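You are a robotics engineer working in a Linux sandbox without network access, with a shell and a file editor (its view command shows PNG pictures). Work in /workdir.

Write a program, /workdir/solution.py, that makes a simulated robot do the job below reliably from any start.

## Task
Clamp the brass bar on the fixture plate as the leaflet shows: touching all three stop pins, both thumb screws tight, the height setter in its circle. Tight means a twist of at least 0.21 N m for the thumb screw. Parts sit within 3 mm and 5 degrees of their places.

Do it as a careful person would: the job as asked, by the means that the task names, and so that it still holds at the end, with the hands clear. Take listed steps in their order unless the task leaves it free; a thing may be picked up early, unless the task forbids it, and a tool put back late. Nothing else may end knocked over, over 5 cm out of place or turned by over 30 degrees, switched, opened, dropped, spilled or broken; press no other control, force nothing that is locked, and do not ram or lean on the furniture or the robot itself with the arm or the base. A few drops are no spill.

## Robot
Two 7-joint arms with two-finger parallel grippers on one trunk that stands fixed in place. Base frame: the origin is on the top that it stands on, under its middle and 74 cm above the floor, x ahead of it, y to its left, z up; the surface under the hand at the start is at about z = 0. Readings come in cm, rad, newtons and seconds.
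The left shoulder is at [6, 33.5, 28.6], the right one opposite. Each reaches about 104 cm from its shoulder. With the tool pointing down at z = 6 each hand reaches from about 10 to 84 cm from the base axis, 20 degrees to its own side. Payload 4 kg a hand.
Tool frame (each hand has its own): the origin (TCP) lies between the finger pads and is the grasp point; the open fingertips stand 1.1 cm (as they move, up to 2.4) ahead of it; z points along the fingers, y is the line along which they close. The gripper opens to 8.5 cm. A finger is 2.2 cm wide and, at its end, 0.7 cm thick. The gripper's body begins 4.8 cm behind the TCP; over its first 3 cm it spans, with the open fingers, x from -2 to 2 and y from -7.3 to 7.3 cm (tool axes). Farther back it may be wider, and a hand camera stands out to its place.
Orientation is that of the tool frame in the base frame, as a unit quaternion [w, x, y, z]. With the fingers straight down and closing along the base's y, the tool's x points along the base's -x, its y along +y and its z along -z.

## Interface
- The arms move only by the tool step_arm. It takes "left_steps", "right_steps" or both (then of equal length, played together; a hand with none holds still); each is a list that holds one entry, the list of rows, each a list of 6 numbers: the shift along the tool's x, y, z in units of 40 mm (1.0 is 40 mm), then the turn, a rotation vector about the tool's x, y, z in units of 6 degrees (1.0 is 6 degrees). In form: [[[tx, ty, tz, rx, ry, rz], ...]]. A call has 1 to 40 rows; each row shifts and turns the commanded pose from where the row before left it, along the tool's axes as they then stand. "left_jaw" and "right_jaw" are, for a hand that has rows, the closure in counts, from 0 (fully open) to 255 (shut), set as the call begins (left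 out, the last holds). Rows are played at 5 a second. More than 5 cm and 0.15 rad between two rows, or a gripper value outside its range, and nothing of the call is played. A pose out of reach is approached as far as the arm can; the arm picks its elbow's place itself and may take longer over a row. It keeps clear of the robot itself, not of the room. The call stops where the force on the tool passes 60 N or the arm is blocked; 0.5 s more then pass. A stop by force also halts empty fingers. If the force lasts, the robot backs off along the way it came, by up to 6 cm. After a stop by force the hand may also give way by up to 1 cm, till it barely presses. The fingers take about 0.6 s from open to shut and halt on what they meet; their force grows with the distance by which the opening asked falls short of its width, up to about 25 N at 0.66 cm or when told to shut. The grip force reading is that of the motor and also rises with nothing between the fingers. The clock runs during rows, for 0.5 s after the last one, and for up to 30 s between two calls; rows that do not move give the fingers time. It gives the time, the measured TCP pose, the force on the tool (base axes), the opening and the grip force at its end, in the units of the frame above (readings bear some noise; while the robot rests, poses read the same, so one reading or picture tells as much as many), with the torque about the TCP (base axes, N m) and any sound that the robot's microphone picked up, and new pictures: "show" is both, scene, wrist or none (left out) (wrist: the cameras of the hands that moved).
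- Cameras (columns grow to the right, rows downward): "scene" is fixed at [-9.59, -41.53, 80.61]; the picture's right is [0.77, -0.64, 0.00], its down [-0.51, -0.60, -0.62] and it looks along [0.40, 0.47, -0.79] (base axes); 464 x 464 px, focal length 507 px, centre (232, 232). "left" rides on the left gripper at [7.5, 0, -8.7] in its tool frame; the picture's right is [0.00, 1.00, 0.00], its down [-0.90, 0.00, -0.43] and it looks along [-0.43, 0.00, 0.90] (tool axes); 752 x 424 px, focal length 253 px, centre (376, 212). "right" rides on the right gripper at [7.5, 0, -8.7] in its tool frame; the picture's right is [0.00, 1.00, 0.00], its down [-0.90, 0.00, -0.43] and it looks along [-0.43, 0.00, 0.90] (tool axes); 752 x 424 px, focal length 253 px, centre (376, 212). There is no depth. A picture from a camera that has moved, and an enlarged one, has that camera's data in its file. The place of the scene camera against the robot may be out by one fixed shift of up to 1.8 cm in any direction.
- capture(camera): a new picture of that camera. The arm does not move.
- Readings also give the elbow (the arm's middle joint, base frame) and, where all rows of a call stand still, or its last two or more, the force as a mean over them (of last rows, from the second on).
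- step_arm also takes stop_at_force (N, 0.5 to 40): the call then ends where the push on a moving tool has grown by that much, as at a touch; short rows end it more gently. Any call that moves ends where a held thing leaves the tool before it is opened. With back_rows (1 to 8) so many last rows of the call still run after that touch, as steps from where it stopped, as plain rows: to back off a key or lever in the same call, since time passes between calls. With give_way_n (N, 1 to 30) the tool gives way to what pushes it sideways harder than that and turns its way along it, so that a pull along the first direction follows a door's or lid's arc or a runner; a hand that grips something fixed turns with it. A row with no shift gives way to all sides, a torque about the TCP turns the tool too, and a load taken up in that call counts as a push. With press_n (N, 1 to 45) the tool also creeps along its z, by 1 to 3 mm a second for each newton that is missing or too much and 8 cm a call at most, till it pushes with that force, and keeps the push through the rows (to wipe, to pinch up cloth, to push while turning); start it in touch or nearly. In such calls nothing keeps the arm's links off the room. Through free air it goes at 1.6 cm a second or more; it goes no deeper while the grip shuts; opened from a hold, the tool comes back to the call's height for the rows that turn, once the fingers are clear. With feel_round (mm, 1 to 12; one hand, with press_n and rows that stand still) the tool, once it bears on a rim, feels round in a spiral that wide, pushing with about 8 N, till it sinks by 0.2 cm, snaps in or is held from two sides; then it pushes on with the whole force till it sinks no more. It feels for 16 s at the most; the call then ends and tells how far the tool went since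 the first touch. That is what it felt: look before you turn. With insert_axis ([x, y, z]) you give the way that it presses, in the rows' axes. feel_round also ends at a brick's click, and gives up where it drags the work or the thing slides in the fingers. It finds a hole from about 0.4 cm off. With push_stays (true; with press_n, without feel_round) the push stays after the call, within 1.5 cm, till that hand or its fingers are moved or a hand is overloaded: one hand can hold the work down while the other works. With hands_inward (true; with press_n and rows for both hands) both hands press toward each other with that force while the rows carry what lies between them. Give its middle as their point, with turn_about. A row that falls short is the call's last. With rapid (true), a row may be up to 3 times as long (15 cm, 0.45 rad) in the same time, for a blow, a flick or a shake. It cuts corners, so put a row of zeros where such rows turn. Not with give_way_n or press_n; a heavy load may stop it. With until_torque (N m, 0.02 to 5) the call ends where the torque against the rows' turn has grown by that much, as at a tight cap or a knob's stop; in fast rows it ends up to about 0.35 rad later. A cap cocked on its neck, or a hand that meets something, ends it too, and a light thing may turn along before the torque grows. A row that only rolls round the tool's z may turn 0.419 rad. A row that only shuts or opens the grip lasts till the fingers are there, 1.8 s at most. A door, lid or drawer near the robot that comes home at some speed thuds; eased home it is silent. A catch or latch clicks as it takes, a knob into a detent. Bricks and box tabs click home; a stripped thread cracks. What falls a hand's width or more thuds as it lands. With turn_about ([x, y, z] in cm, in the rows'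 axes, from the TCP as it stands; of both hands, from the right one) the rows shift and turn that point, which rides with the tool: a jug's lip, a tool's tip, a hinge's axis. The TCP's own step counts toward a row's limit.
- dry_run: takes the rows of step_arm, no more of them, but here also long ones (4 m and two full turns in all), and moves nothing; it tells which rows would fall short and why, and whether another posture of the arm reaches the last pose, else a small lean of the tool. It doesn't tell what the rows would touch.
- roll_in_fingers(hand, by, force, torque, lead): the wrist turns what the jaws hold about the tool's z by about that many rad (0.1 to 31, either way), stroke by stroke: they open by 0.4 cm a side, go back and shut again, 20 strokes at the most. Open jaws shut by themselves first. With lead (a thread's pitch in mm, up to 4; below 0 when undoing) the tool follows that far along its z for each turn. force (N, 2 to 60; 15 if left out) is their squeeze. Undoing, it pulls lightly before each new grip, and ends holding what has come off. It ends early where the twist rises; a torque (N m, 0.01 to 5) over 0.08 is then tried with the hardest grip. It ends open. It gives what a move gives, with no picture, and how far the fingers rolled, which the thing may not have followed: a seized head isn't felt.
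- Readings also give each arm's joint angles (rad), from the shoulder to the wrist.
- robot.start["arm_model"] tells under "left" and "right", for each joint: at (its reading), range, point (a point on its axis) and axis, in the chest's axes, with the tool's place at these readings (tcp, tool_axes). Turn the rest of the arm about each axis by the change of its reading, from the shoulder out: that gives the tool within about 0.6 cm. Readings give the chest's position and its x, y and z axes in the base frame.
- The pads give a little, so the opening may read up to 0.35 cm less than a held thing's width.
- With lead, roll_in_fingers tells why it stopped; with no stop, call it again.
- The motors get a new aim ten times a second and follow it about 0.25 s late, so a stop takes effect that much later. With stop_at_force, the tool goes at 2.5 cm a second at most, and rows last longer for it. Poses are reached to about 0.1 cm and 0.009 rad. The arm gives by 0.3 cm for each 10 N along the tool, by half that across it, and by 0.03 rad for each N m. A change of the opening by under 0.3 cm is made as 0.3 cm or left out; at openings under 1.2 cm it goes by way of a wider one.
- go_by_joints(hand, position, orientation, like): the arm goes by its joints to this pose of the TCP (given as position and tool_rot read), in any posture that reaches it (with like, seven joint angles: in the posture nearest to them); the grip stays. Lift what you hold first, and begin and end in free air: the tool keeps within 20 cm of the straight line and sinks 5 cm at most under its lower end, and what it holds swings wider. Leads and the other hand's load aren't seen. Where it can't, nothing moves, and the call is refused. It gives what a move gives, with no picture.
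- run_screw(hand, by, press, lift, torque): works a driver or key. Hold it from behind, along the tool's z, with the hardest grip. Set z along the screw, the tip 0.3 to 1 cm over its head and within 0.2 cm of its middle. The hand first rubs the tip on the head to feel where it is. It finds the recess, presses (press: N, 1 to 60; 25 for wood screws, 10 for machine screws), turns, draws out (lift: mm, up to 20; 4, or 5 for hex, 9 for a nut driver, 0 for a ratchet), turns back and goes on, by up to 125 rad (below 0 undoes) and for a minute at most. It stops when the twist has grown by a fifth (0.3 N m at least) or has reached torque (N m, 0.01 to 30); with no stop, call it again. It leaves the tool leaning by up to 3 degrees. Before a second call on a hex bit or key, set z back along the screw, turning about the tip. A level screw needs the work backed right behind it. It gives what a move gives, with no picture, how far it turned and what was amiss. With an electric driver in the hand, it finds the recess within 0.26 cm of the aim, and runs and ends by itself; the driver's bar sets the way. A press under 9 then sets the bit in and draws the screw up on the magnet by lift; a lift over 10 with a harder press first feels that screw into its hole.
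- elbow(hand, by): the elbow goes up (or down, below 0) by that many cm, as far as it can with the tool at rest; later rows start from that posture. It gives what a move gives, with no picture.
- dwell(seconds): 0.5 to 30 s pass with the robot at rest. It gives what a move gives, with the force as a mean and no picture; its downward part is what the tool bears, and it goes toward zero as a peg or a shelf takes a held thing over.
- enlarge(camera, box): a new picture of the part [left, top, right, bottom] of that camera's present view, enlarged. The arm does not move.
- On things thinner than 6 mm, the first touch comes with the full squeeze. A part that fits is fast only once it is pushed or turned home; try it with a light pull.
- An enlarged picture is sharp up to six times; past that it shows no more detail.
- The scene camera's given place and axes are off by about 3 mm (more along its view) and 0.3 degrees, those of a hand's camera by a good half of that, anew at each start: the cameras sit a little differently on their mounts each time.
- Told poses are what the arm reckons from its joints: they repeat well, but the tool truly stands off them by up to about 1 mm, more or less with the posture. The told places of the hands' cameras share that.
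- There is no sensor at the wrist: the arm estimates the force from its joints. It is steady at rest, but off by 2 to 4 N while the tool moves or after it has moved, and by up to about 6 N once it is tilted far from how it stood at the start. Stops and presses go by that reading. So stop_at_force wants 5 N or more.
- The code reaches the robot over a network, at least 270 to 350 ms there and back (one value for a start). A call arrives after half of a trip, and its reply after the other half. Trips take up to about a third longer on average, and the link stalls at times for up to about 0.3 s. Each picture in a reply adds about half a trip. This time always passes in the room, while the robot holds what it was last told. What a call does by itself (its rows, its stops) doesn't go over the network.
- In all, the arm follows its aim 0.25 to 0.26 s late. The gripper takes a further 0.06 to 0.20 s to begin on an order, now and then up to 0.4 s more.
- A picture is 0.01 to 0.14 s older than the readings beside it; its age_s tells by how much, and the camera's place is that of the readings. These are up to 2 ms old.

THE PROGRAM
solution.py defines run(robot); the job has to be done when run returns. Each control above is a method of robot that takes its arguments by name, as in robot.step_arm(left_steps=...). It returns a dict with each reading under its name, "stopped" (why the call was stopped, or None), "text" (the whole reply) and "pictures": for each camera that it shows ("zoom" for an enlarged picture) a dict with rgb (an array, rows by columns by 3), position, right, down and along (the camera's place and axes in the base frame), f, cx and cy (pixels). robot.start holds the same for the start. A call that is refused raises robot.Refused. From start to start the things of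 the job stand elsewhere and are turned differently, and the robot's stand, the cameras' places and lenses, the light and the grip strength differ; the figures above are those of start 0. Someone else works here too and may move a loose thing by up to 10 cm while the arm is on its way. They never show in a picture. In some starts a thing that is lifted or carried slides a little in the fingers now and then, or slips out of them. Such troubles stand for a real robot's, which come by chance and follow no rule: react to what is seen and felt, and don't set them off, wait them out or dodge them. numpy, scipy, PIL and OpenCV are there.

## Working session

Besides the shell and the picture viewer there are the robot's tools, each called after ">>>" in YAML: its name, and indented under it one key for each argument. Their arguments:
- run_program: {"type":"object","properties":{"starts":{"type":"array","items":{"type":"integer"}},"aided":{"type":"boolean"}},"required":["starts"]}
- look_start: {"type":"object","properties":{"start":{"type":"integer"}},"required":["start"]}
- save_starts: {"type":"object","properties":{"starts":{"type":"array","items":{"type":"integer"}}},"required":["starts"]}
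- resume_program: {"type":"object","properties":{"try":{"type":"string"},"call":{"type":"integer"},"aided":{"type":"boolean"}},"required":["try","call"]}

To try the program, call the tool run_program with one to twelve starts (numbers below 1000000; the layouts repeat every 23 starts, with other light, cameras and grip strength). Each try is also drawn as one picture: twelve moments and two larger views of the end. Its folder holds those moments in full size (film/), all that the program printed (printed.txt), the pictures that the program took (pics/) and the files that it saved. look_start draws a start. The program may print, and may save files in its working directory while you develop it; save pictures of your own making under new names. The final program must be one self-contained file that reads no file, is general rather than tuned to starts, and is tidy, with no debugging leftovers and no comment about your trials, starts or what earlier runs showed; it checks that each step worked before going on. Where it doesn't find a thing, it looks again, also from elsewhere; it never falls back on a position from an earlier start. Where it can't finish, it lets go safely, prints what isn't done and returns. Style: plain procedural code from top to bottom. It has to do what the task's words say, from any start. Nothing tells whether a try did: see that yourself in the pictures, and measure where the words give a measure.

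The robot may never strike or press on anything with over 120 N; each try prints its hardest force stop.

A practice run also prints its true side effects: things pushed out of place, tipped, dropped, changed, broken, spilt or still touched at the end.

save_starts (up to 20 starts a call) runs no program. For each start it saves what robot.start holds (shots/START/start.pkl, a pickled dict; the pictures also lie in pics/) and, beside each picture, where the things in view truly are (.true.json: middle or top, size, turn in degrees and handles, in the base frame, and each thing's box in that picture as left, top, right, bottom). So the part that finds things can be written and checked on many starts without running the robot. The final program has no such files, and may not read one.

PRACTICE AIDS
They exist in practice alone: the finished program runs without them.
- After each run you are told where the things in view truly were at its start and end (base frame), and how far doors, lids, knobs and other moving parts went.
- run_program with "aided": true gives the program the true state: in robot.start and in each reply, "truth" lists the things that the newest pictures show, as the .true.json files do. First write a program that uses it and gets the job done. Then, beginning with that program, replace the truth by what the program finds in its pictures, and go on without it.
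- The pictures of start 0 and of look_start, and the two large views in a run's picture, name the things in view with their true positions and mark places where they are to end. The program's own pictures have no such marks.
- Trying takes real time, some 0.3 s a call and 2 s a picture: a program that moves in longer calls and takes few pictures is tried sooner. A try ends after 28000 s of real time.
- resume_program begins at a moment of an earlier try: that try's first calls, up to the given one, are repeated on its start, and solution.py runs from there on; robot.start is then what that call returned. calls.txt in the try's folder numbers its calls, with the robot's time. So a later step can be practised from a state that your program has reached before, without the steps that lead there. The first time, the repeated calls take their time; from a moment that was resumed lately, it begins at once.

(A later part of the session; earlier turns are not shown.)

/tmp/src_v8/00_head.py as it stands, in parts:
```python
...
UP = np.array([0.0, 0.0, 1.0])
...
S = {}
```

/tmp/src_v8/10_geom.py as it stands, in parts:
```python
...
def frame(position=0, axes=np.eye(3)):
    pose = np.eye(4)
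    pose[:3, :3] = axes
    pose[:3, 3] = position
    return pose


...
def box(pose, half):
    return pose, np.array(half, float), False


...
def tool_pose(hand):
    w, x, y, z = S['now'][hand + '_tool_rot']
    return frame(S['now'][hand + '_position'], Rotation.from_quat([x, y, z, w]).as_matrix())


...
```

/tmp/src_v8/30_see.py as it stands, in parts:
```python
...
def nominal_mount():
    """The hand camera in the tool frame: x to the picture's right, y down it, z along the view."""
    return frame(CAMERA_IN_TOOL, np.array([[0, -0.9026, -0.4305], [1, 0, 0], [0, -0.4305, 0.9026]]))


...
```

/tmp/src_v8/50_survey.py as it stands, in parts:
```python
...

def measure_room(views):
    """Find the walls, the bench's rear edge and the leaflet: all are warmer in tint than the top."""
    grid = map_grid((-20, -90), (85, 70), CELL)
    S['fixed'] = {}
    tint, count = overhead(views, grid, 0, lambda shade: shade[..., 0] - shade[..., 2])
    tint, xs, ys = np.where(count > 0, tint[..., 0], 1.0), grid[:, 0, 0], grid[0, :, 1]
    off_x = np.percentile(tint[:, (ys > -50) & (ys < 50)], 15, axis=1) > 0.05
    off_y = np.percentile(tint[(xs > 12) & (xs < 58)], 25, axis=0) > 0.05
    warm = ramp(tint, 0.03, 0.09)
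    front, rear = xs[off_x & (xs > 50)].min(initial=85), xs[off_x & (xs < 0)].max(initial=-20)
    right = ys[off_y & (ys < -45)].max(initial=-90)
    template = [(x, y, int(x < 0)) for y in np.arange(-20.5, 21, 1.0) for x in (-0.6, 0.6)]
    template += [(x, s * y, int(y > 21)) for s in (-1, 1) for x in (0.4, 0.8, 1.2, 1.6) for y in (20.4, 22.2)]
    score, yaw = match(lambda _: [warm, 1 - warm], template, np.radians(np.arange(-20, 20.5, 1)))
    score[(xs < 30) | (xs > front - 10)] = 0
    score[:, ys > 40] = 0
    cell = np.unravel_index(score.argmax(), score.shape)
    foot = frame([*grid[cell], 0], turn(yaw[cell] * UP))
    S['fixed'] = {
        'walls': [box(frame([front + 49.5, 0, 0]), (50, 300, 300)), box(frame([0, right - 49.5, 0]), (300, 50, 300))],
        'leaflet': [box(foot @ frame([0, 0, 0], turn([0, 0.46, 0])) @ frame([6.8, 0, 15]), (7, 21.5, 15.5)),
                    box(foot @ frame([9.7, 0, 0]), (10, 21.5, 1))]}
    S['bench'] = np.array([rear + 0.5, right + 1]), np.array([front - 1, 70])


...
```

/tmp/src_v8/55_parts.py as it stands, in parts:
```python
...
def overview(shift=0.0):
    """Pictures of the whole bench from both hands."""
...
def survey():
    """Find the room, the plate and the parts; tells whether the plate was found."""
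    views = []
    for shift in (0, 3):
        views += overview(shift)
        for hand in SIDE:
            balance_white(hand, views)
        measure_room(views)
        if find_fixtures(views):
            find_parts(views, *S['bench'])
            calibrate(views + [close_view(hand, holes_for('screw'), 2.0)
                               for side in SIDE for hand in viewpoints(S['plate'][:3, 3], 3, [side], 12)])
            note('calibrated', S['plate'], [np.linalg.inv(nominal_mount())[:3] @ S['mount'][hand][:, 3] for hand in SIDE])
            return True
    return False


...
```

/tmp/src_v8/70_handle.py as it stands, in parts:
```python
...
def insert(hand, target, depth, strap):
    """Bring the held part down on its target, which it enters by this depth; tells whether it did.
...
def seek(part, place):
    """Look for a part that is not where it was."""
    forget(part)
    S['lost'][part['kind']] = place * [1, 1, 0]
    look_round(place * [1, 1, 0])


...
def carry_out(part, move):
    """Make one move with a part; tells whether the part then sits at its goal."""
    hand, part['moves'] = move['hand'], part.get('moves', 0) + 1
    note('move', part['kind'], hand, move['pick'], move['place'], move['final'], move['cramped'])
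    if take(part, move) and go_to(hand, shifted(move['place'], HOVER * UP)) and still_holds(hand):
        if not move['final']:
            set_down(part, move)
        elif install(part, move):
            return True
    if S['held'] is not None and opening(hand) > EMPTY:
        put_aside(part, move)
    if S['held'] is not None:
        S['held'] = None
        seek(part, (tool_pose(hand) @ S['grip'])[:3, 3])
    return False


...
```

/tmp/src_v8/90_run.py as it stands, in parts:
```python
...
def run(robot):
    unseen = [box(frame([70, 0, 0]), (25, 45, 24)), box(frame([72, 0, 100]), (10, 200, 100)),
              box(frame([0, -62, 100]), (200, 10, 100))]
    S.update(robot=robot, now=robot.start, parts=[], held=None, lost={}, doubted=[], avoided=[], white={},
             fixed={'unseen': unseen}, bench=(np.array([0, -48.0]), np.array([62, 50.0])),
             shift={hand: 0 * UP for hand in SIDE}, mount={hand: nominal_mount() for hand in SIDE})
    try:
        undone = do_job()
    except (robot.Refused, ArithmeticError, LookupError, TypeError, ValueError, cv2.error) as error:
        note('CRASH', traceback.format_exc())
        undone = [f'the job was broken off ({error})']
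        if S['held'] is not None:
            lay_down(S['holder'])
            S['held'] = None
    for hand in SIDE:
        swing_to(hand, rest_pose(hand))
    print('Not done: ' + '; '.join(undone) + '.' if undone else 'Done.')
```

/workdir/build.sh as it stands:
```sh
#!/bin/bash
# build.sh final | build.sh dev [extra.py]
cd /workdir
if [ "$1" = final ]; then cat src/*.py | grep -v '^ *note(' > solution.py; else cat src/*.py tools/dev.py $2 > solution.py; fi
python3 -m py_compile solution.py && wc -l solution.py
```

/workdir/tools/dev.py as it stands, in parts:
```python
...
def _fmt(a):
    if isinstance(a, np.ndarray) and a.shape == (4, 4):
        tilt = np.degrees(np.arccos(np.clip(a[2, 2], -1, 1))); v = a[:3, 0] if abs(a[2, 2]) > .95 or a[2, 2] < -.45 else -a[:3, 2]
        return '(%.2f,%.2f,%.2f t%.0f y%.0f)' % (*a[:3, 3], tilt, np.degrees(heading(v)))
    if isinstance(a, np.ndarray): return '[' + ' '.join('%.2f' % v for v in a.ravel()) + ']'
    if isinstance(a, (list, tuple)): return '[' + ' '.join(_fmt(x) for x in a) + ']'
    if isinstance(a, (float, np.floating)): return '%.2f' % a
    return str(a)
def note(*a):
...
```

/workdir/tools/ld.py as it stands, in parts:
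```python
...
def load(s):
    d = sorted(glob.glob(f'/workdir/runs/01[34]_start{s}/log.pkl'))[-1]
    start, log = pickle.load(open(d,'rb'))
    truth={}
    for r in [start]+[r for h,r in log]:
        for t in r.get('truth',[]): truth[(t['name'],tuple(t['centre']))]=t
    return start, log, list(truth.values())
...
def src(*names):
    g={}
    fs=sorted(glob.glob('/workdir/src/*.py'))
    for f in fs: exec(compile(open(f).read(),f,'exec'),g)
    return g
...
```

```bash
cd /workdir; cat > /tmp/e1.py <<'EOF'
exec(open('/tmp/ed.py').read())
import re
p='/workdir/src/90_run.py'; s=open(p).read()
s=s.replace('''    unseen = [box(frame([70, 0, 0]), (25, 45, 24)), box(frame([72, 0, 100]), (10, 200, 100)),
              box(frame([0, -62, 100]), (200, 10, 100))]
''','')
s=s.replace('''             fixed={'unseen': unseen}, bench=(np.array([0, -48.0]), np.array([62, 50.0])),
             shift={hand: 0 * UP for hand in SIDE}, mount={hand: nominal_mount() for hand in SIDE})
''','''             shift={hand: 0 * UP for hand in SIDE}, mount={hand: nominal_mount() for hand in SIDE})
    assume_room()
''')
open(p,'w').write(s)
p='/workdir/src/50_survey.py'; s=open(p).read()
s=s.replace('''def measure_room(views):''','''def walls(front, right):
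    return [box(frame([front + 50, 0, 0]), (50, 300, 300)), box(frame([0, right - 50, 0]), (300, 50, 300))]


def assume_room():
    """Till the room is measured, take its walls to be near, yet beyond where the hands stand."""
    x, y, _ = np.transpose([tool_pose(hand)[:3, 3] for hand in SIDE])
    S['fixed'] = {'walls': walls(max(62, x.max() + 7), min(-52, y.min() - 9)),
                  'leaflet': [box(frame([70, 0, 0]), (25, 45, 24))]}
    S['bench'] = np.array([0, -48.0]), np.array([62, 50.0])


def measure_room(views):''')
s=s.replace("""'walls': [box(frame([front + 49.5, 0, 0]), (50, 300, 300)), box(frame([0, right - 49.5, 0]), (300, 50, 300))],""","""'walls': walls(front - 0.5, right + 0.5),""")
open(p,'w').write(s)
p='/workdir/src/55_parts.py'; s=open(p).read()
s=s.replace('''        views += overview(shift)
        for hand in SIDE:
''','''        views += overview(shift)
        if len({view['hand'] for view in views}) < len(SIDE):
            continue
        for hand in SIDE:
''')
open(p,'w').write(s)
p='/workdir/src/70_handle.py'; s=open(p).read()
s=s.replace('''    if S['held'] is not None:
        S['held'] = None
        seek(''','''    if S['held'] is not None:
        print(f'A {part["kind"]} left the fingers; looking for it.')
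        S['held'] = None
        seek(''')
open(p,'w').write(s)
EOF
python3 /tmp/e1.py; diff -r /tmp/src_v8 src
cat > /tmp/u50.py <<'EOF'
import sys; sys.path.insert(0,'/workdir/tools')
from ld import *
import glob, pickle
from multiprocessing import Pool
g=src(); g['note']=lambda *a:None
from scipy.spatial.transform import Rotation
SIDE=g['SIDE']; S=g['S']
class Fake:
    class Refused(Exception): pass
    def __init__(s,q): s.q=dict(q); s.w={h:8.5 for h in SIDE}; s.n=0; s.track=[]
    def read(s):
        r={'stopped':None,'time_s':0}
        for h in SIDE:
            T=g['forward'](h,s.q[h])[2][0]; x,y,z,w=Rotation.from_matrix(T[:3,:3]).as_quat()
            r[h+'_position']=list(T[:3,3]); r[h+'_tool_rot']=[w,x,y,z]; r[h+'_joint angles']=list(s.q[h]); r[h+'_opening']=s.w[h]
        return r
    def go_by_joints(s,hand,position,orientation,like):
        s.n+=1; s.track.append((hand,np.linspace(s.q[hand],like,30),s.w[hand])); s.q[hand]=np.array(like); return s.read()
    def step_arm(s,**k):
        for h in SIDE:
            if h+'_jaw' in k: s.w[h]=max(8.51-k[h+'_jaw']*0.0335,0)
            if h+'_steps' in k:
                T=g['forward'](h,s.q[h])[2][0]; moved=False
                for row in k[h+'_steps'][0]:
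                    if np.any(row): moved=True
                    T=T@g['frame'](np.array(row[:3])*4,g['turn'](np.radians(np.array(row[3:])*6)))
                if moved: s.q[h]=g['posture'](h,T[None],s.q[h])[0][0]
        return s.read()
g['wide_view']=lambda hand:{'hand':hand}
def test(q):
    rb=Fake(q); S.clear()
    S.update(robot=rb,now=rb.read(),parts=[],held=None)
    g['assume_room'](); p0={h:np.round(S['now'][h+'_position']) for h in SIDE}
    v=g['overview']()
    return p0,[sum(x['hand']==h for x in v) for h in SIDE],rb.n
cases=[]
for f in sorted(glob.glob('/workdir/shots/*/start.pkl')):
    st=pickle.load(open(f,'rb')); cases.append({h:np.array(st[h+'_joint angles']) for h in SIDE})
nreal=len(cases)
rng=np.random.default_rng(1)
while len(cases)<nreal+300:
    yr=rng.uniform(-72,10); yl=yr+rng.uniform(28,66)
    if yl<-12 or yl>68: continue
    q={}
    for h,y in (('left',yl),('right',yr)):
        qq,ok=g['posture'](h,g['frame']([rng.uniform(33,56),y,rng.uniform(23.5,36)],g['hand_axes'](np.pi))[None])
        q[h]=qq[0]
    cases.append(q)
with Pool(4) as p: res=p.map(test,cases)
print(nreal,len(res))
import collections
print(collections.Counter(tuple(r[1]) for r in res[:nreal]),collections.Counter(tuple(r[1]) for r in res[nreal:]))
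for i,r in enumerate(res):
    if r[1]!=[7,7]: print(i,r)
EOF
nproc; time timeout 280 python3 /tmp/u50.py | tail -40
```

```text
diff -r /tmp/src_v8/50_survey.py src/50_survey.py
44a45,56
> def walls(front, right):
>     return [box(frame([front + 50, 0, 0]), (50, 300, 300)), box(frame([0, right - 50, 0]), (300, 50, 300))]
> 
> 
> def assume_room():
>     """Till the room is measured, take its walls to be near, yet beyond where the hands stand."""
>     x, y, _ = np.transpose([tool_pose(hand)[:3, 3] for hand in SIDE])
>     S['fixed'] = {'walls': walls(max(62, x.max() + 7), min(-52, y.min() - 9)),
>                   'leaflet': [box(frame([70, 0, 0]), (25, 45, 24))]}
>     S['bench'] = np.array([0, -48.0]), np.array([62, 50.0])
> 
> 
64c76
<         'walls': [box(frame([front + 49.5, 0, 0]), (50, 300, 300)), box(frame([0, right - 49.5, 0]), (300, 50, 300))],
---
>         'walls': walls(front - 0.5, right + 0.5),
diff -r /tmp/src_v8/55_parts.py src/55_parts.py
340a341,342
>         if len({view['hand'] for view in views}) < len(SIDE):
>             continue
diff -r /tmp/src_v8/70_handle.py src/70_handle.py
425a426
>         print(f'A {part["kind"]} left the fingers; looking for it.')
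diff -r /tmp/src_v8/90_run.py src/90_run.py
20,21d19
<     unseen = [box(frame([70, 0, 0]), (25, 45, 24)), box(frame([72, 0, 100]), (10, 200, 100)),
<               box(frame([0, -62, 100]), (200, 10, 100))]
23d20
<              fixed={'unseen': unseen}, bench=(np.array([0, -48.0]), np.array([62, 50.0])),
24a22
>     assume_room()
2
27 327
Counter({(7, 7): 27}) Counter({(7, 7): 300})
real	0m37.676s
user	1m13.612s
sys	0m0.109s
```

```bash
cd /workdir; for d in runs/035_start*; do echo $d $(tail -1 $d/calls.txt) $(cat $d/printed.txt | tr '\n' ' '); done; python3 - <<'EOF'
import cv2,glob,numpy as np
ims=[]
for d in sorted(glob.glob('/workdir/runs/035_start*')):
    if d.endswith('129'): continue
    im=cv2.imread(d+'/film.png'); ims.append(im[600:1000,120:520])
ims.append(ims[0]*0)
cv2.imwrite('/workdir/view/ends.png',np.vstack([np.hstack(ims[i:i+4]) for i in range(0,12,4)]))
EOF
ls runs/035_start122/film | head -20
```

```text
runs/035_start122 538 1433.5 s go_by_joints Done.
runs/035_start123 483 1390.9 s go_by_joints Done.
runs/035_start124 500 1354.0 s go_by_joints Done.
runs/035_start125 568 1628.0 s go_by_joints Done.
runs/035_start126 426 1156.5 s go_by_joints Done.
runs/035_start127 531 1500.5 s go_by_joints Done.
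runs/035_start128 502 1389.3 s go_by_joints Done.
runs/035_start129 18 50.1 s go_by_joints Not done: the job was broken off (need at least one array to concatenate).
runs/035_start130 524 1416.2 s go_by_joints Done.
runs/035_start131 459 1310.5 s go_by_joints Done.
runs/035_start132 510 1464.4 s go_by_joints Done.
runs/035_start136 496 1444.9 s go_by_joints Done.
00_0s.png
01_40s.png
02_71s.png
03_169s.png
04_238s.png
05_333s.png
06_416s.png
07_579s.png
08_804s.png
09_1087s.png
10_1227s.png
11_1434s.png
```

View /workdir/view/ends.png

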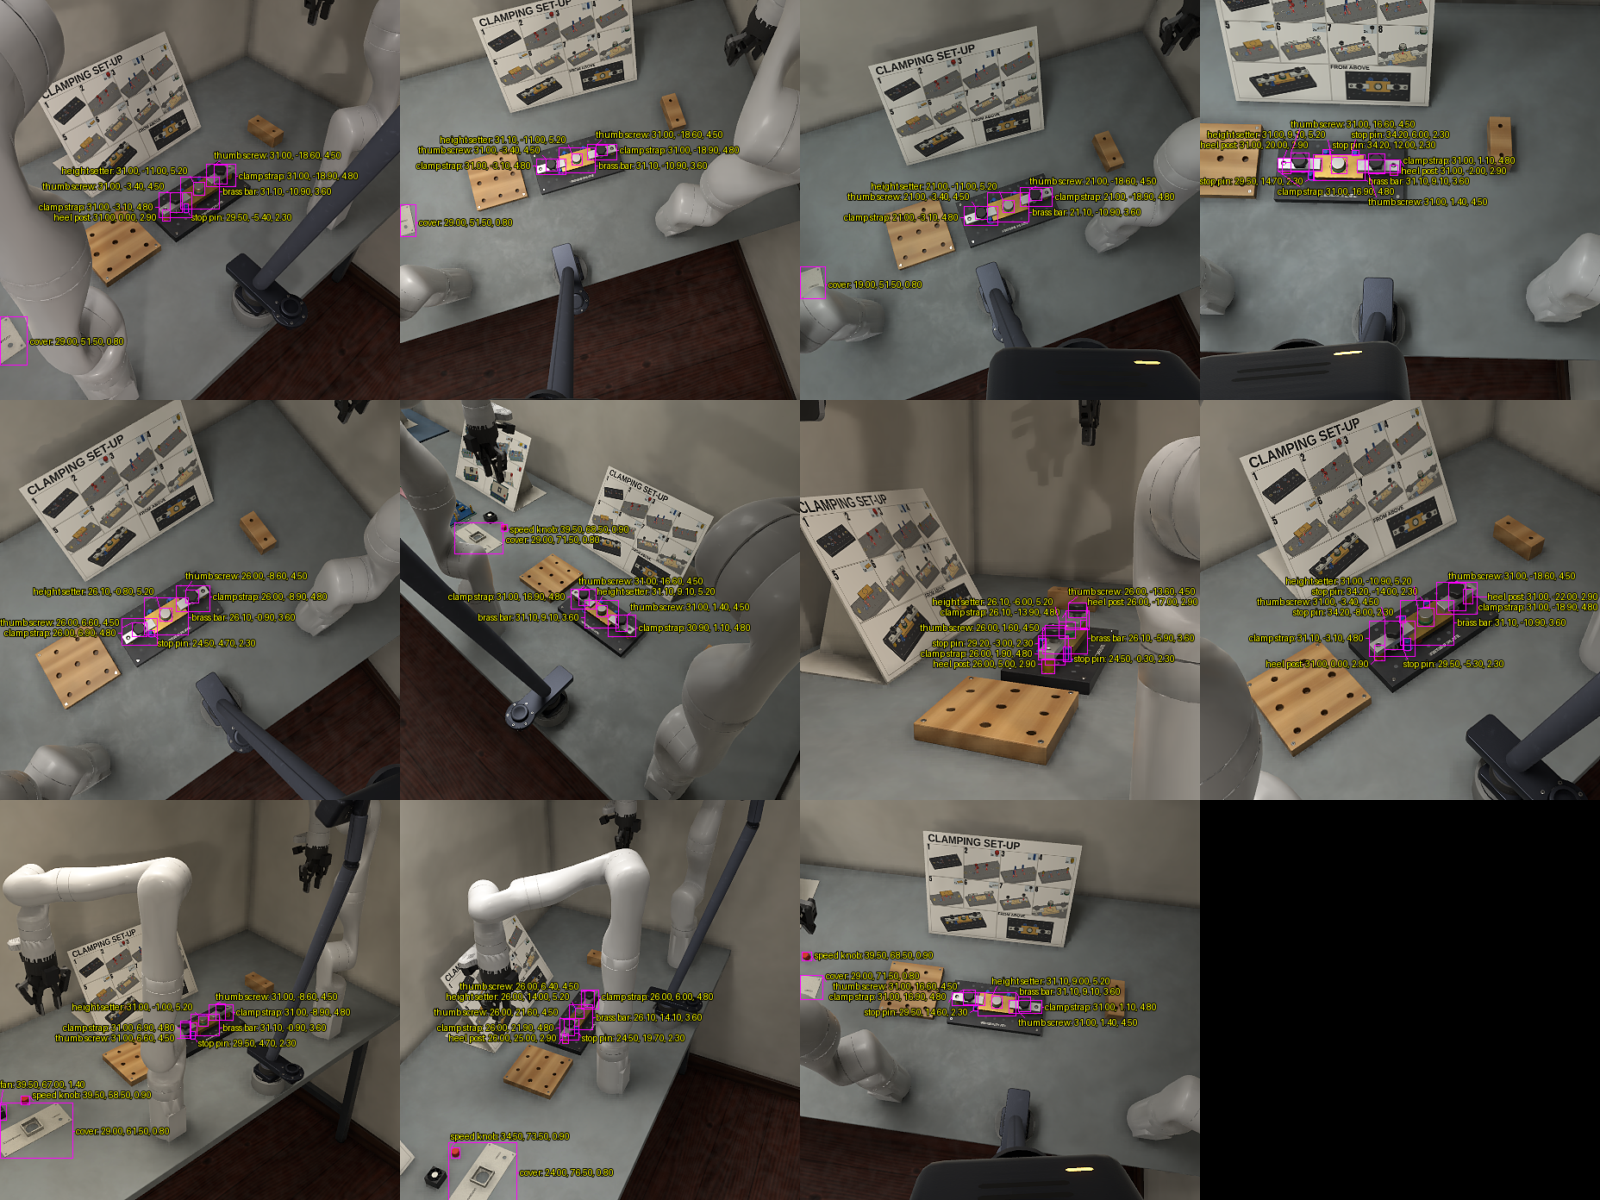

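```bash
cd /workdir; cat src/80_clamp.py; cat src/60_plan.py
```

```text
# ---------------------------------------------------------------- the thumb screws

def twist(hand, screw, angle, torque, force=15):
    """Turn the knob between the fingers; tells whether its twist rose to the torque."""
    if not command('roll_in_fingers', hand=hand, by=angle, force=force, torque=torque, lead=np.sign(angle) * PITCH):
        return False
    screw['turned'] = screw.get('turned', 0) + np.sign(angle) * abs(S['now'].get('fingers rolled', 0))
    note('twist', angle, torque, S['now'].get('fingers rolled'), tool_pose(hand))
    return 'twist' in (S['now']['stopped'] or '')


def run_down(hand, screw):
    """Turn a screw till it bears on its strap; a stop long before that is tried again."""
    stops = 0
    for _ in range(6):
        stops += twist(hand, screw, 13, SNUG)
        if stops == 3 or (stops and screw.get('turned', 0) > 0.7 * FULL_RUN):
            return True
    return False


def tighten(hand, screw):
    """Give a screw a hard last stroke, then test that it holds the torque."""
    for _ in range(4):
        twist(hand, screw, 0.6, 2 * TIGHT, 60)
        if twist(hand, screw, 0.4, TIGHT):
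            return True
    return False


def loosen(hand, screw):
    return not twist(hand, screw, -3, 3 * TIGHT, 60)


def work_knob(screw, action):
    """Bring the fingers round a screw's knob, do the action and draw back; tells whether it worked."""
    knob = screw['pose'][:3, 3] + 1.7 * UP
    hand = move_over((tip_ahead(WIDTH['screw']) * UP, knob), HOVER * UP, WIDTH['screw'] + 1.2)
    if hand is None:
        return False
    shift = sighted_shift([close_view(hand, [knob], 4.0)], fitted('strap', screw['pose']))
    worked = slide(hand, shifted(tool_pose(hand), shift - HOVER * UP), 0.4, stop_at_force=10) and action(hand, screw)
    slide(hand, shifted(tool_pose(hand), HOVER * UP), 1.2)
    if worked:
        screw['pose'] = shifted(screw['home'], -THREAD_RUN * UP)
    return worked


def refit(screw):
    """Set a screw in afresh that turns without taking its thread; tells whether both screws then sit."""
    screw.update(home=None, turned=0)
    return fit_all(['screw'])


def clamp(bar):
    """Tighten both screws evenly with the bar against its pins; gives what is not done."""
    S['avoided'], touching = [], True
    for _ in range(4):
        screws = [part for part in S['parts'] if part['kind'] == 'screw']
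        for screw in screws if not touching else []:
            work_knob(screw, loosen)
        push_home(bar)
        snug = [work_knob(screw, run_down) for screw in screws]
        tight = [all(snug) and work_knob(screw, tighten) for screw in screws]
        touching = touches_pins(bar)
        idle = [screw for screw, seated in zip(screws, snug) if not seated and screw.get('turned', 0) > 2 * FULL_RUN]
        if (touching and all(tight)) or (idle and not refit(idle[0])):
            break
    faults = {'the thumb screws are not both tight': not all(tight), 'the bar is not against all pins': not touching}
    return [fault for fault, found in faults.items() if found]
# ---------------------------------------------------------------- choosing grasps

def floor_under(pose, solids):
    """The height of what a part at this pose rests on."""
    column = pose[:3, 3] - np.outer(np.arange(0, 5, 0.5), UP)
    return max([0.0] + [top_of(solid) for solid in solids
                        if top_of(solid) < pose[2, 3] + 0.2 and distance_to([solid], column).min() < 0])


def is_upright(pose):
    return pose[2, 2] > 0.9


def variants(kind, pose):
    """The poses that a part's symmetry makes the same as this one, rolled level as closing fingers do."""
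    if kind in FLAT:
        roll = is_edgewise(kind, pose) * PI / 2 - np.arctan2(pose[2, 1], pose[2, 2])
        pose = pose @ frame(0, turn([roll, 0, 0]))
    if kind == 'strap':
        return [pose]
    step = PI / 12 if kind in ROUND and abs(pose[2, 2]) > 0.9 else PI
    poses = [pose @ frame(0, turn(angle * UP)) for angle in np.arange(0, 2 * PI, step)]
    return poses + [item @ frame(0, turn([0, PI, 0])) for item in poses if kind == 'pin' and step == PI]


def pinches(kind, pose, floor, cramped):
    """Where fingers can close on a part: its pose, their lowest point, their line, the width, slack, a cost."""
    found, on_end = [], kind in ROUND and abs(pose[2, 2]) > 0.9
    breadth = WIDTH[kind] if kind in ROUND else 2 * np.abs(unit(pose[2, 2:0:-1])) @ FLAT[kind][1:]
    for variant in variants(kind, pose):
        across = variant[:3, 2 if is_edgewise(kind, pose) else 1]
        if kind in FLAT:
            places = [(carried(variant, [along, 0, 0]), across, breadth, 0.25 * rank)
                      for rank, along in enumerate(HOLD_AT[kind])]
        else:
            middle = carried(variant, 0.5 * UP) if kind == 'setter' else coloured_middle(kind, variant)
            places = [(middle, across, breadth, 0.0)]
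        if cramped and kind == 'screw' and not on_end:
            places.append((carried(variant, -0.3 * UP), across, 0.8, 0.3))
        elif cramped and kind in ROUND and not on_end:
            places.append((variant[:3, 3].copy(), variant[:3, 2], 2 * ROUND[kind][-1][2], 0.3))
        for low, line_of, width, cost in places:
            if on_end and is_upright(pose):
                low = carried(variant, HOLD_AT[kind][0] * UP)
            else:
                low[2] = max(floor + 0.25, low[2] - 1.2)
            for skew in (0, 0.3, -0.3) if cramped and not on_end else (0,):
                for side in (1, -1) if kind == 'strap' or line_of is not across else (1,):
                    found.append((variant, low, heading(side * line_of) + skew, width,
                                  0.3 * (line_of is not across) + 1.5 * abs(skew), cost + 2 * abs(skew)))
    return found


def grasps(kind, pose, floor, cramped):
    """Ways to take a part. In a cramped place these include skewed, off-centre and rolled ones."""
    found = []
    for variant, low, line_of, least, slack, cost in pinches(kind, pose, floor, cramped):
        width = least + slack
        rolls = (0, 0.15, -0.15) if cramped and 2 < width < 4 else (0,)
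        for tilt, shift, roll in itertools.product(np.radians([0, 15, 30, 40, 50, 60, -15, -30, -40]),
                                                   (0, 0.7, -0.7) if cramped else (0,), rolls):
            ahead, lean = hand_axes(line_of + PI / 2)[:, 0], np.sin(tilt)
            axes = turn(roll * ahead) @ hand_axes(line_of + PI / 2, tilt)
            tip = (low + shift * ahead + 1.1 * lean * axes[:, 0]
                   + (1.1 * abs(lean) * (1 - abs(lean)) + abs(roll) * (width / 2 + 1)) * UP)
            tool = frame(tip - tip_ahead(width) * axes[:, 2], axes)
            found.append({'pick': tool, 'grip': np.linalg.inv(tool) @ variant, 'width': width, 'least': least,
                          'open': width + (0.7 if cramped else PLAY), 'cramped': cramped,
                          'away': -HOVER * axes[:, 2] if cramped else HOVER * UP,
                          'merit': -cost - 0.7 * abs(shift) - 3 * abs(roll)})
    return found


def resting_arm(hand):
    return arm_solids(hand, posture_at(hand, rest_pose(hand)))


def avoid(hand, pose):
    """Keep later plans away from a tool pose that did not serve."""
    note('avoided', hand, pose)
    S['avoided'].append((hand, pose))


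def merits(hand, tools, aways, width, solids, floor):
    """How good each tool pose is to come down to; minus infinity where that cannot be done."""
    solids = [solid for solid in solids if top_of(solid) > floor + 0.05] + resting_arm(other(hand))
    lowest, possible = posture(hand, tools)
    for change in [tools - pose for name, pose in S['avoided'] if name == hand]:
        possible &= (np.linalg.norm(change[:, :3, 3], axis=1) > 2.5) | (np.abs(change[:, :3, :3]).max((1, 2)) > 0.2)
    gaps = np.where(possible & (tools[:, 2, 2] < -0.46), 1.4, -np.inf)
    for share in (0, 0.3, 0.6, 1):
        alive = np.flatnonzero(gaps > 0.15)
        if len(alive) == 0:
            break
        q, possible = posture(hand, shifted(tools, share * aways)[alive])
        possible &= np.abs(q - lowest[alive]).max(1) < 0.7
        gap = clearance(hand, q, width, solids, floor=floor) - 0.4 * share ** 2
        gaps[alive] = np.where(possible, np.minimum(gaps[alive], gap), -np.inf)
    strain = ramp(np.minimum(lowest - JOINT_LOW, JOINT_HIGH - lowest), 0.2, 0).sum(1)
    return np.where(gaps > 0.15, 3 * np.sqrt(np.abs(gaps)) + 2 * tools[:, 2, 2] ** 2 - 0.5 * strain, -np.inf)


def pick_options(kind, pose, solids, cramped=False):
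    """For each hand and each way to hold a part, the best way to pick it up."""
    floor = floor_under(pose, solids)
    ways, options = grasps(kind, pose, floor, cramped), []
    for hand, width in itertools.product(SIDE, {way['open'] for way in ways}):
        group = [way for way in ways if way['open'] == width]
        tools, aways = (np.array([way[key] for way in group]) for key in ('pick', 'away'))
        change = shifted(tools, aways) - tool_pose(hand)
        travel = np.linalg.norm(change[:, :3, 3], axis=1) / 3 + 2 * np.linalg.norm(change[:, :3, :3], axis=(1, 2))
        merit = merits(hand, tools, aways, width, solids, floor) - 0.5 * np.minimum(travel, 1) - 0.02 * travel
        options += [dict(way, hand=hand, merit=way['merit'] + gain)
                    for way, gain in zip(group, merit) if np.isfinite(gain)]
    best = {}
    for option in sorted(options, key=lambda item: -item['merit']):
        best.setdefault((option['hand'], *np.round(option['grip'][:3, 2:].ravel(), 2)), option)
    return list(best.values())[:12 if cramped else None]


def transfer(kind, picks, target, solids, final):
    """The best of the picks from which the part can be put down at a target, or None.

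    A hand that fits a screw should not lean toward the other one, which has to watch from there.
    """
    poses = np.array(variants(kind, target))
    moves = []
    for hand in SIDE:
        usable = [pick for pick in picks if pick['hand'] == hand and (not final or suits(kind, pick['grip']))]
        if not usable:
            continue
        tools = np.concatenate([poses @ np.linalg.inv(pick['grip']) for pick in usable])
        squat = kind in FLAT or kind == 'setter'
        if not final and (squat or abs(target[2, 2]) < 0.9):
            width = usable[0]['width'] if kind in FLAT else WIDTH[kind]
            tips = tools[:, 2, 3] + tip_ahead(width) * tools[:, 2, 2] - 1.1 * np.abs(tools[:, 2, 0])
            tools[:, 2, 3] += np.clip(0.22 - tips, 0, 0.9 if squat else 0.5)
        starts = np.repeat(posture(hand, np.array([pick['pick'] for pick in usable]))[0], len(poses), 0)
        merit = (merits(hand, tools, HOVER * UP, usable[0]['open'], solids, floor_under(target, solids))
                 + np.repeat([pick['merit'] for pick in usable], len(poses))
                 + 2 * final * tools[:, 2, 2] ** 2 - 0.05 * np.abs(posture(hand, tools)[0] - starts).max(1))
        merit -= 3 * (final and kind == 'screw') * ramp(SIDE[hand] * tools[:, 1, 2], 0.1, 0.7)
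        i = merit.argmax()
        if np.isfinite(merit[i]):
            moves.append(dict(usable[i // len(poses)], place=tools[i], target=poses[i % len(poses)],
                              merit=merit[i], final=final))
    return max(moves, key=lambda move: move['merit'], default=None)


def suits(kind, grip):
    """Whether a part so held can be fitted: straight below the hand, a screw also toward the camera."""
    return grip[2, 2] < -0.99 or (kind == 'screw' and grip[2, 2] < -0.6 and grip[0, 2] < 0)


def free_spots(kind, solids):
    """A few open places on the bench that both hands reach."""
    grid = map_grid((12, -40), (56, 40), CELL * 4)
    points = np.dstack([grid, np.full(grid.shape[:2], 0.5)])
    room = distance_to(solids, points, 10.0)
    score = room - 0.04 * np.linalg.norm(grid - S['plate'][:2, 3], axis=2)
    for hand in SIDE:
        reach = np.linalg.norm(grid - shoulder(hand)[:2], axis=2)
        score -= 3 * ramp(reach, 31, 25) + 3 * ramp(reach, 62, 68)
    score[room < (7.0 if kind in ('bar', 'strap', 'screw') else 4.0)] = -np.inf
    return [grid[cell] for cell in peaks(score, 7 * CELL, -20, 7)]


def resting_poses(kind, spot, tilt):
    """A part's poses on the bench at this tilt, which for a flat part means on its face or its edge."""
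    if kind in FLAT:
        return [resting_pose(kind, spot, 0, 0, yaw, PI / 2 * (np.sin(tilt) > 0.7)) for yaw in np.arange(8) * PI / 4]
    return [resting_pose(kind, spot, 0, tilt, yaw) for yaw in np.arange(8 if np.sin(tilt) > 0.5 else 1) * PI / 4]


def leads_on(kind, pose, goal, solids):
    """Whether a part at this pose can be fitted, or else be turned a quarter nearer to upright."""
    if is_edgewise(kind, pose):
        return True
    picks = pick_options(kind, pose, solids)
    if is_upright(pose) or (kind == 'screw' and pose[2, 2] > -0.9):
        return bool(transfer(kind, picks, goal, solids, True))
    return any(transfer(kind, picks, target, solids, False)
               for target in resting_poses(kind, pose[:2, 3], PI / 2 * (pose[2, 2] < -0.9)))


def staging(kind, picks, tilt, goal, solids):
    """A move that leaves a part at this tilt on an open place from where it can go on, or None."""
    for spot in free_spots(kind, solids) if picks else []:
        moves = [transfer(kind, picks, target, solids, False) for target in resting_poses(kind, spot, tilt)]
        for move in sorted(filter(None, moves), key=lambda item: -item['merit']):
            if goal is None or leads_on(kind, move['target'], goal, solids):
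                return move
    return None


def best_move(part, goal, solids):
    """The next move of a part: to its goal, else to an open place from where the goal is nearer.

    With no goal, it is only moved out of the way.
    """
    kind = part['kind']
    picks = pick_options(kind, part['pose'], solids)
    move = transfer(kind, picks, goal, solids, True) if picks and goal is not None else None
    present = np.arccos(np.clip(part['pose'][2, 2], -1, 1))
    for tilt in [0] * (kind != 'screw') + [PI / 2] * (kind in ROUND) + [present]:
        move = move or staging(kind, picks, tilt, goal, solids)
    return move or staging(kind, pick_options(kind, part['pose'], solids, True), present, goal, solids)


def hover_of(move):
    return shifted(move['pick'], move['away'])


def plan(part, goal, ignored=()):
    """The best move of a part for which the arm finds its way there and on, or None."""
    solids = bench_solids([part, *ignored])
    for _ in range(8):
        move = best_move(part, goal, solids)
        if move is None:
            break
        hand = move['hand']
        room, load = solids + resting_arm(other(hand)), load_spheres(part['kind'], move['grip'])
        rest, pick, place = (posture_at(hand, pose) for pose in
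                             (rest_pose(hand), hover_of(move), shifted(move['place'], HOVER * UP)))
        if not route(hand, pick, rest, move['open'], room, load):
            avoid(hand, move['pick'])
        elif not route(hand, pick, place, move['width'], room, load):
            avoid(hand, move['place'])
        else:
            return move
    return None


def next_move(kind, goal):
    """The part to move next for a step, and how: one of this kind, else one that is in the way."""
    loose = [part for part in S['parts'] if part['home'] is None]
    blocked = [part for part in loose if floor_under(part['pose'], S['fixed']['plate']) > 0]
    options = [(part, plan(part, goal if part['kind'] == kind else None)) for part in blocked]
    if not any(move for _, move in options):
        options = [(part, plan(part, goal)) for part in loose if part['kind'] == kind and not is_buried(part)]
    options = [(part, move) for part, move in options if move]
    if options:
        return max(options, key=lambda item: item[1]['merit'] + 10 * item[1]['final'] - 10 * item[1]['cramped']
                   - 4 * max(item[0].get('moves', 0) - 2, 0))
    for part in [part for part in loose if part['kind'] == kind]:
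        apart = [np.linalg.norm(item['pose'][:3, 3] - part['pose'][:3, 3]) for item in loose]
        near = [loose[i] for i in np.argsort(apart)[1:] if apart[i] < 22]
        for count in range(1, len(near) + 1):
            if plan(part, goal, near[:count]):
                for blocker in near[count - 1::-1]:
                    move = plan(blocker, None)
                    if move:
                        return blocker, move
                break
    return None, None


def strokes(part):
    """Ways for shut fingers to push a part along the bench into more room, best first: hand, start and shift."""
    middle, solids = part['pose'][:3, 3], bench_solids([part])
    body, lengths, found = load_spheres(part['kind'], part['pose']), np.arange(0, 14, 0.5), []
    for yaw in np.arange(0, 2 * PI, PI / 12):
        way, across = (turn(yaw * UP)[:, :2] * [1, 1.6 if part['kind'] in FLAT else 1]).T
        room = distance_to(solids, body[:, :3] + lengths[:, None, None] * way, 6.0) - body[:, 3]
        free = np.logical_and.accumulate((room.min(1) > room[0].min() - 0.25) & (middle[0] + lengths * way[0] > 0))
        gain = np.where(free & (lengths > 3), np.minimum(room, 3.5).mean(1) - 0.05 * lengths, -np.inf)
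        if not np.isfinite(gain.max()):
            continue
        behind = ((body[:, :3] - middle) @ way - body[:, 3]).min() - 1.6
        shift, tools, costs = (lengths[gain.argmax()] + 0.8) * way, [], []
        for aside, spin, tilt in itertools.product((0, 0.5, -0.5, 1, -1), np.arange(4) * PI / 2, (0, 0.4, -0.4)):
            tip = (middle + behind * way + aside * across) * [1, 1, 0] + (0.3 + 1.1 * abs(tilt)) * UP
            axes = hand_axes(yaw + spin, tilt)
            tools.append(frame(tip - tip_ahead(0) * axes[:, 2], axes))
            costs.append(1.2 * abs(aside) + abs(tilt))
        tools = np.array(tools)
        for hand in SIDE:
            merit = np.min([merits(hand, shifted(tools, share * shift), HOVER * UP, 0, solids, 0)
                            for share in (0, 0.25, 0.5, 0.75, 1)], 0)
            merit[np.abs(posture(hand, tools)[0] - posture(hand, shifted(tools, shift))[0]).max(1) > 0.8] = -np.inf
            merit = 0.3 * merit - costs + gain.max()
            found.append((merit.max(), hand, tools[merit.argmax()], shift))
    return [stroke[1:] for stroke in sorted(found, key=lambda item: -item[0]) if np.isfinite(stroke[0])]


def is_buried(part):
    """Whether another part rests on this one."""
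    solids = part_solids(part['kind'], part['pose'])
    return any(floor_under(item['pose'], solids) > 0 for item in S['parts'] if item is not part)


def goals():
    """The leaflet's steps up to the thumb screws: each part's kind and its pose on the plate."""
    steps = []
    for kind in SINKS:
        height = ROUND[kind][-1][2] - SINKS[kind]
        steps += [(kind, frame(hole + height * UP)) for hole in holes_for(kind)]
    steps.append(('bar', S['plate'] @ frame([0, 0, 2.6], turn(PI / 2 * UP))))
    steps += [('strap', S['plate'] @ frame([0, 7.9 * s, 3.8], turn(s * PI / 2 * UP))) for s in (-1, 1)]
    steps += [('screw', S['plate'] @ frame([0, 7.6 * s, 4.0])) for s in (-1, 1)]
    return steps + [('setter', S['plate'] @ frame([0.05, 0.05, 4.2]))]
```

```bash
cd /workdir; ./build.sh final; cp solution.py /tmp/final_v3.py; rm -rf /tmp/src_v9; cp -r src /tmp/src_v9; grep -n "note(\|traceback\|open(\|pickle\|truth" solution.py; awk 'length>120' solution.py | wc -l; python3 -m pyflakes solution.py 2>/dev/null; diff /tmp/final_v2.py solution.py; tail -22 solution.py
```

```text
2135 solution.py
0
786a787,798
> def walls(front, right):
>     return [box(frame([front + 50, 0, 0]), (50, 300, 300)), box(frame([0, right - 50, 0]), (300, 50, 300))]
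> 
> 
> def assume_room():
>     """Till the room is measured, take its walls to be near, yet beyond where the hands stand."""
>     x, y, _ = np.transpose([tool_pose(hand)[:3, 3] for hand in SIDE])
>     S['fixed'] = {'walls': walls(max(62, x.max() + 7), min(-52, y.min() - 9)),
>                   'leaflet': [box(frame([70, 0, 0]), (25, 45, 24))]}
>     S['bench'] = np.array([0, -48.0]), np.array([62, 50.0])
> 
> 
806c818
<         'walls': [box(frame([front + 49.5, 0, 0]), (50, 300, 300)), box(frame([0, right - 49.5, 0]), (300, 50, 300))],
---
>         'walls': walls(front - 0.5, right + 0.5),
1189a1202,1203
>         if len({view['hand'] for view in views}) < len(SIDE):
>             continue
1949a1964
>         print(f'A {part["kind"]} left the fingers; looking for it.')
2108,2109d2122
<     unseen = [box(frame([70, 0, 0]), (25, 45, 24)), box(frame([72, 0, 100]), (10, 200, 100)),
<               box(frame([0, -62, 100]), (200, 10, 100))]
2111d2123
<              fixed={'unseen': unseen}, bench=(np.array([0, -48.0]), np.array([62, 50.0])),
2112a2125
>     assume_room()
        if 'bar' in kinds:
            push_home(fitted('bar', S['plate']))
        if 'screw' in kinds:
            faults = clamp(fitted('bar', S['plate']))
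    unfitted = [kind for kind, goal in goals() if not part_at(goal)]
    return [f'{unfitted.count(kind)} x {kind} not fitted' for kind in dict.fromkeys(unfitted)] + faults


def run(robot):
    S.update(robot=robot, now=robot.start, parts=[], held=None, lost={}, doubted=[], avoided=[], white={},
             shift={hand: 0 * UP for hand in SIDE}, mount={hand: nominal_mount() for hand in SIDE})
    assume_room()
    try:
        undone = do_job()
    except (robot.Refused, ArithmeticError, LookupError, TypeError, ValueError, cv2.error) as error:
        undone = [f'the job was broken off ({error})']
        if S['held'] is not None:
            lay_down(S['holder'])
            S['held'] = None
    for hand in SIDE:
        swing_to(hand, rest_pose(hand))
    print('Not done: ' + '; '.join(undone) + '.' if undone else 'Done.')
```

```bash
cd /workdir; cat > /tmp/ov.py <<'EOF'
def do_job():
    print(survey())
    note('step', 'end')
    print([(p['kind'], _fmt(p['pose'])) for p in S['parts']], S['bench'])
    return ['only the survey']
EOF
./build.sh dev /tmp/ov.py
```

```text
2220 solution.py
```

>>> run_program:
  starts: [129,37,83]

```text
start 129: the program ran to its end; ended at 170 s after 49 calls; force stops 0; side effects: none; picture: runs/038_start129/film.png
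truly, at the start (base frame, cm): rest button middle [43.9, -10.7, 1.1], turned -36.0 degrees; stop pin middle [26.4, -4.6, 1.8], turned 10.0 degrees; rest button middle [41.5, -8.0, 0.8], turned 88.0 degrees; stop pin middle [8.8, -9.2, 1.8], turned -123.0 degrees; rest button middle [8.3, 2.9, 1.1], turned 118.0 degrees; stop pin middle [45.5, -17.7, 1.8], turned -164.0 degrees; brass bar middle [31.0, -44.8, 0.6], turned 82.0 degrees; heel post middle [41.4, -16.7, 2.1], turned -5.0 degrees; clamp strap middle [18.1, -16.6, 0.6], turned -76.0 degrees; heel post middle [45.6, -4.8, 2.1], turned -94.0 degrees; clamp strap middle [14.9, -48.6, 0.6], turned 163.0 degrees; height setter middle [25.7, -58.9, 1.0], turned -68.0 degrees; thumb screw middle [34.1, -63.0, 1.6], turned -20.0 degrees; thumb screw middle [41.2, -36.2, 1.6], turned -126.0 degrees; clamping leaflet middle [58.7, -25.4, 13.3], turned -90.0 degrees
truly, at the end (base frame, cm): rest button middle [43.9, -10.7, 1.1], turned -36.0 degrees; stop pin middle [26.4, -4.6, 1.8], turned 10.0 degrees; rest button middle [41.5, -8.0, 0.8], turned 88.0 degrees; stop pin middle [8.8, -9.2, 1.8], turned -123.0 degrees; rest button middle [8.3, 2.9, 1.1], turned 118.0 degrees; stop pin middle [45.5, -17.7, 1.8], turned -164.0 degrees; brass bar middle [31.0, -44.8, 0.6], turned 82.0 degrees; heel post middle [41.4, -16.7, 2.1], turned -5.0 degrees; clamp strap middle [18.1, -16.6, 0.6], turned -76.0 degrees; heel post middle [45.6, -4.8, 2.1], turned -94.0 degrees; clamp strap middle [14.9, -48.6, 0.6], turned 163.0 degrees; height setter middle [25.7, -58.9, 1.0], turned -68.0 degrees; thumb screw middle [34.1, -63.0, 1.6], turned -20.0 degrees; thumb screw middle [41.2, -36.2, 1.6], turned -126.0 degrees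; fan middle [39.5, 47.0, 1.4], turned -90.0 degrees; cover middle [29.0, 41.5, 0.8], turned -90.0 degrees
True
[('bar', '(30.98,-44.68,0.60 t0 y82)'), ('strap', '(18.16,-16.52,0.60 t0 y-76)'), ('strap', '(15.02,-48.38,0.60 t0 y163)'), ('setter', '(25.72,-58.79,1.00 t0 y0)'), ('post', '(45.58,-4.83,2.10 t0 y0)'), ('post', '(41.38,-16.68,2.10 t0 y-0)'), ('button', '(8.32,2.98,1.10 t0 y0)'), ('button', '(43.84,-10.66,1.10 t0 y-0)'), ('button', '(41.51,-8.01,0.80 t90 y179)'), ('pin', '(8.76,-9.15,1.80 t0 y-0)'), ('pin', '(45.43,-17.70,1.80 t0 y0)'), ('pin', '(26.43,-4.54,1.80 t0 y0)'), ('screw', '(41.11,-36.27,1.55 t90 y-124)'), ('screw', '(34.31,-62.24,1.55 t90 y-17)')] (array([ -5.  , -82.75]), array([73.25      , 35.96607584]))
Not done: only the survey.

start 37: the program ran to its end; ended at 174 s after 49 calls; force stops 0; side effects: none; picture: runs/038_start37/film.png
truly, at the start (base frame, cm): rest button middle [43.9, -10.6, 1.1], turned -36.0 degrees; stop pin middle [26.4, -4.6, 1.8], turned 10.0 degrees; rest button middle [41.5, -8.0, 0.8], turned 88.0 degrees; stop pin middle [8.8, -9.2, 1.8], turned -123.0 degrees; rest button middle [8.3, 2.9, 1.1], turned 118.0 degrees; stop pin middle [45.5, -17.7, 1.8], turned -164.0 degrees; brass bar middle [31.0, -44.8, 0.6], turned 82.0 degrees; heel post middle [41.4, -16.7, 2.1], turned -5.0 degrees; clamp strap middle [18.1, -16.6, 0.6], turned -76.0 degrees; heel post middle [45.6, -4.8, 2.1], turned -94.0 degrees; clamp strap middle [15.0, -48.6, 0.6], turned 163.0 degrees; height setter middle [25.7, -58.9, 1.0], turned -68.0 degrees; thumb screw middle [34.1, -63.0, 1.6], turned -20.0 degrees; thumb screw middle [41.2, -36.2, 1.6], turned -126.0 degrees; clamping leaflet middle [58.7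, -25.4, 13.3], turned -90.0 degrees
truly, at the end (base frame, cm): rest button middle [43.9, -10.6, 1.1], turned -36.0 degrees; stop pin middle [26.4, -4.6, 1.8], turned 10.0 degrees; rest button middle [41.5, -8.0, 0.8], turned 88.0 degrees; stop pin middle [8.8, -9.2, 1.8], turned -123.0 degrees; rest button middle [8.3, 2.9, 1.1], turned 118.0 degrees; stop pin middle [45.5, -17.7, 1.8], turned -164.0 degrees; brass bar middle [31.0, -44.8, 0.6], turned 82.0 degrees; heel post middle [41.4, -16.7, 2.1], turned -5.0 degrees; clamp strap middle [18.1, -16.6, 0.6], turned -76.0 degrees; heel post middle [45.6, -4.8, 2.1], turned -94.0 degrees; clamp strap middle [15.0, -48.6, 0.6], turned 163.0 degrees; height setter middle [25.7, -58.9, 1.0], turned -68.0 degrees; thumb screw middle [34.1, -63.0, 1.6], turned -20.0 degrees; thumb screw middle [41.2, -36.2, 1.6], turned -126.0 degrees; fan middle [39.5, 47.0, 1.4], turned -90.0 degrees; cover middle [29.0, 41.5, 0.8], turned -90.0 degrees
True
[('bar', '(31.04,-44.82,0.60 t0 y82)'), ('strap', '(17.94,-16.48,0.60 t0 y-76)'), ('strap', '(14.81,-48.77,0.60 t0 y162)'), ('setter', '(25.73,-59.10,1.00 t0 y0)'), ('post', '(41.53,-16.60,2.10 t0 y0)'), ('post', '(45.75,-4.63,2.10 t0 y-0)'), ('button', '(43.98,-10.50,1.10 t0 y-0)'), ('button', '(41.63,-7.98,0.80 t90 y-176)'), ('button', '(8.32,2.86,1.10 t0 y-0)'), ('pin', '(45.57,-17.59,1.80 t0 y0)'), ('pin', '(8.94,-9.16,1.80 t0 y-0)'), ('pin', '(26.48,-4.41,2.50 t0 y-0)'), ('screw', '(41.33,-36.29,1.55 t90 y-125)'), ('screw', '(34.45,-62.60,1.55 t90 y-15)')] (array([ -5.25, -83.5 ]), array([74.25      , 36.10965613]))
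Not done: only the survey.

start 83: the program ran to its end; ended at 174 s after 49 calls; force stops 0; side effects: none; picture: runs/038_start83/film.png
truly, at the start (base frame, cm): rest button middle [43.9, -10.6, 1.1], turned -36.0 degrees; stop pin middle [26.4, -4.6, 1.8], turned 10.0 degrees; rest button middle [41.5, -8.0, 0.8], turned 88.0 degrees; stop pin middle [8.8, -9.2, 1.8], turned -123.0 degrees; rest button middle [8.3, 2.9, 1.1], turned 118.0 degrees; stop pin middle [45.5, -17.7, 1.8], turned -164.0 degrees; brass bar middle [31.0, -44.8, 0.6], turned 82.0 degrees; heel post middle [41.4, -16.7, 2.1], turned -5.0 degrees; clamp strap middle [18.1, -16.6, 0.6], turned -76.0 degrees; heel post middle [45.6, -4.8, 2.1], turned -94.0 degrees; height setter middle [25.7, -58.9, 1.0], turned -68.0 degrees; thumb screw middle [34.1, -63.0, 1.6], turned -20.0 degrees; thumb screw middle [41.2, -36.2, 1.6], turned -126.0 degrees; clamping leaflet middle [58.7, -25.4, 13.3], turned -90.0 degrees
truly, at the end (base frame, cm): rest button middle [43.9, -10.6, 1.1], turned -36.0 degrees; stop pin middle [26.4, -4.6, 1.8], turned 10.0 degrees; rest button middle [41.5, -8.0, 0.8], turned 88.0 degrees; stop pin middle [8.8, -9.2, 1.8], turned -123.0 degrees; rest button middle [8.3, 2.9, 1.1], turned 118.0 degrees; stop pin middle [45.5, -17.7, 1.8], turned -164.0 degrees; brass bar middle [31.0, -44.8, 0.6], turned 82.0 degrees; heel post middle [41.4, -16.7, 2.1], turned -5.0 degrees; clamp strap middle [18.1, -16.6, 0.6], turned -76.0 degrees; heel post middle [45.6, -4.8, 2.1], turned -94.0 degrees; clamp strap middle [15.0, -48.6, 0.6], turned 163.0 degrees; height setter middle [25.7, -58.9, 1.0], turned -68.0 degrees; thumb screw middle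 [34.1, -63.0, 1.6], turned -20.0 degrees; thumb screw middle [41.2, -36.2, 1.6], turned -126.0 degrees; fan middle [39.5, 47.0, 1.4], turned -90.0 degrees; cover middle [29.0, 41.5, 0.8], turned -90.0 degrees
True
[('bar', '(30.92,-44.58,0.60 t0 y82)'), ('strap', '(18.17,-16.46,0.60 t0 y-76)'), ('strap', '(14.94,-48.40,0.60 t0 y162)'), ('setter', '(25.59,-58.70,1.00 t0 y-0)'), ('post', '(41.20,-16.84,2.10 t0 y0)'), ('post', '(45.49,-4.97,2.10 t0 y-0)'), ('button', '(8.43,2.91,1.10 t0 y-0)'), ('button', '(43.66,-10.85,1.10 t0 y-0)'), ('button', '(41.51,-8.32,0.75 t76 y178)'), ('pin', '(8.93,-9.14,1.80 t0 y-0)'), ('pin', '(45.27,-17.91,1.80 t0 y0)'), ('pin', '(26.42,-4.63,1.80 t0 y0)'), ('screw', '(40.89,-36.40,1.55 t90 y-126)'), ('screw', '(34.03,-62.56,1.55 t90 y-24)')] (array([ -5.  , -82.75]), array([73.25     , 36.1669861]))
Not done: only the survey.
```

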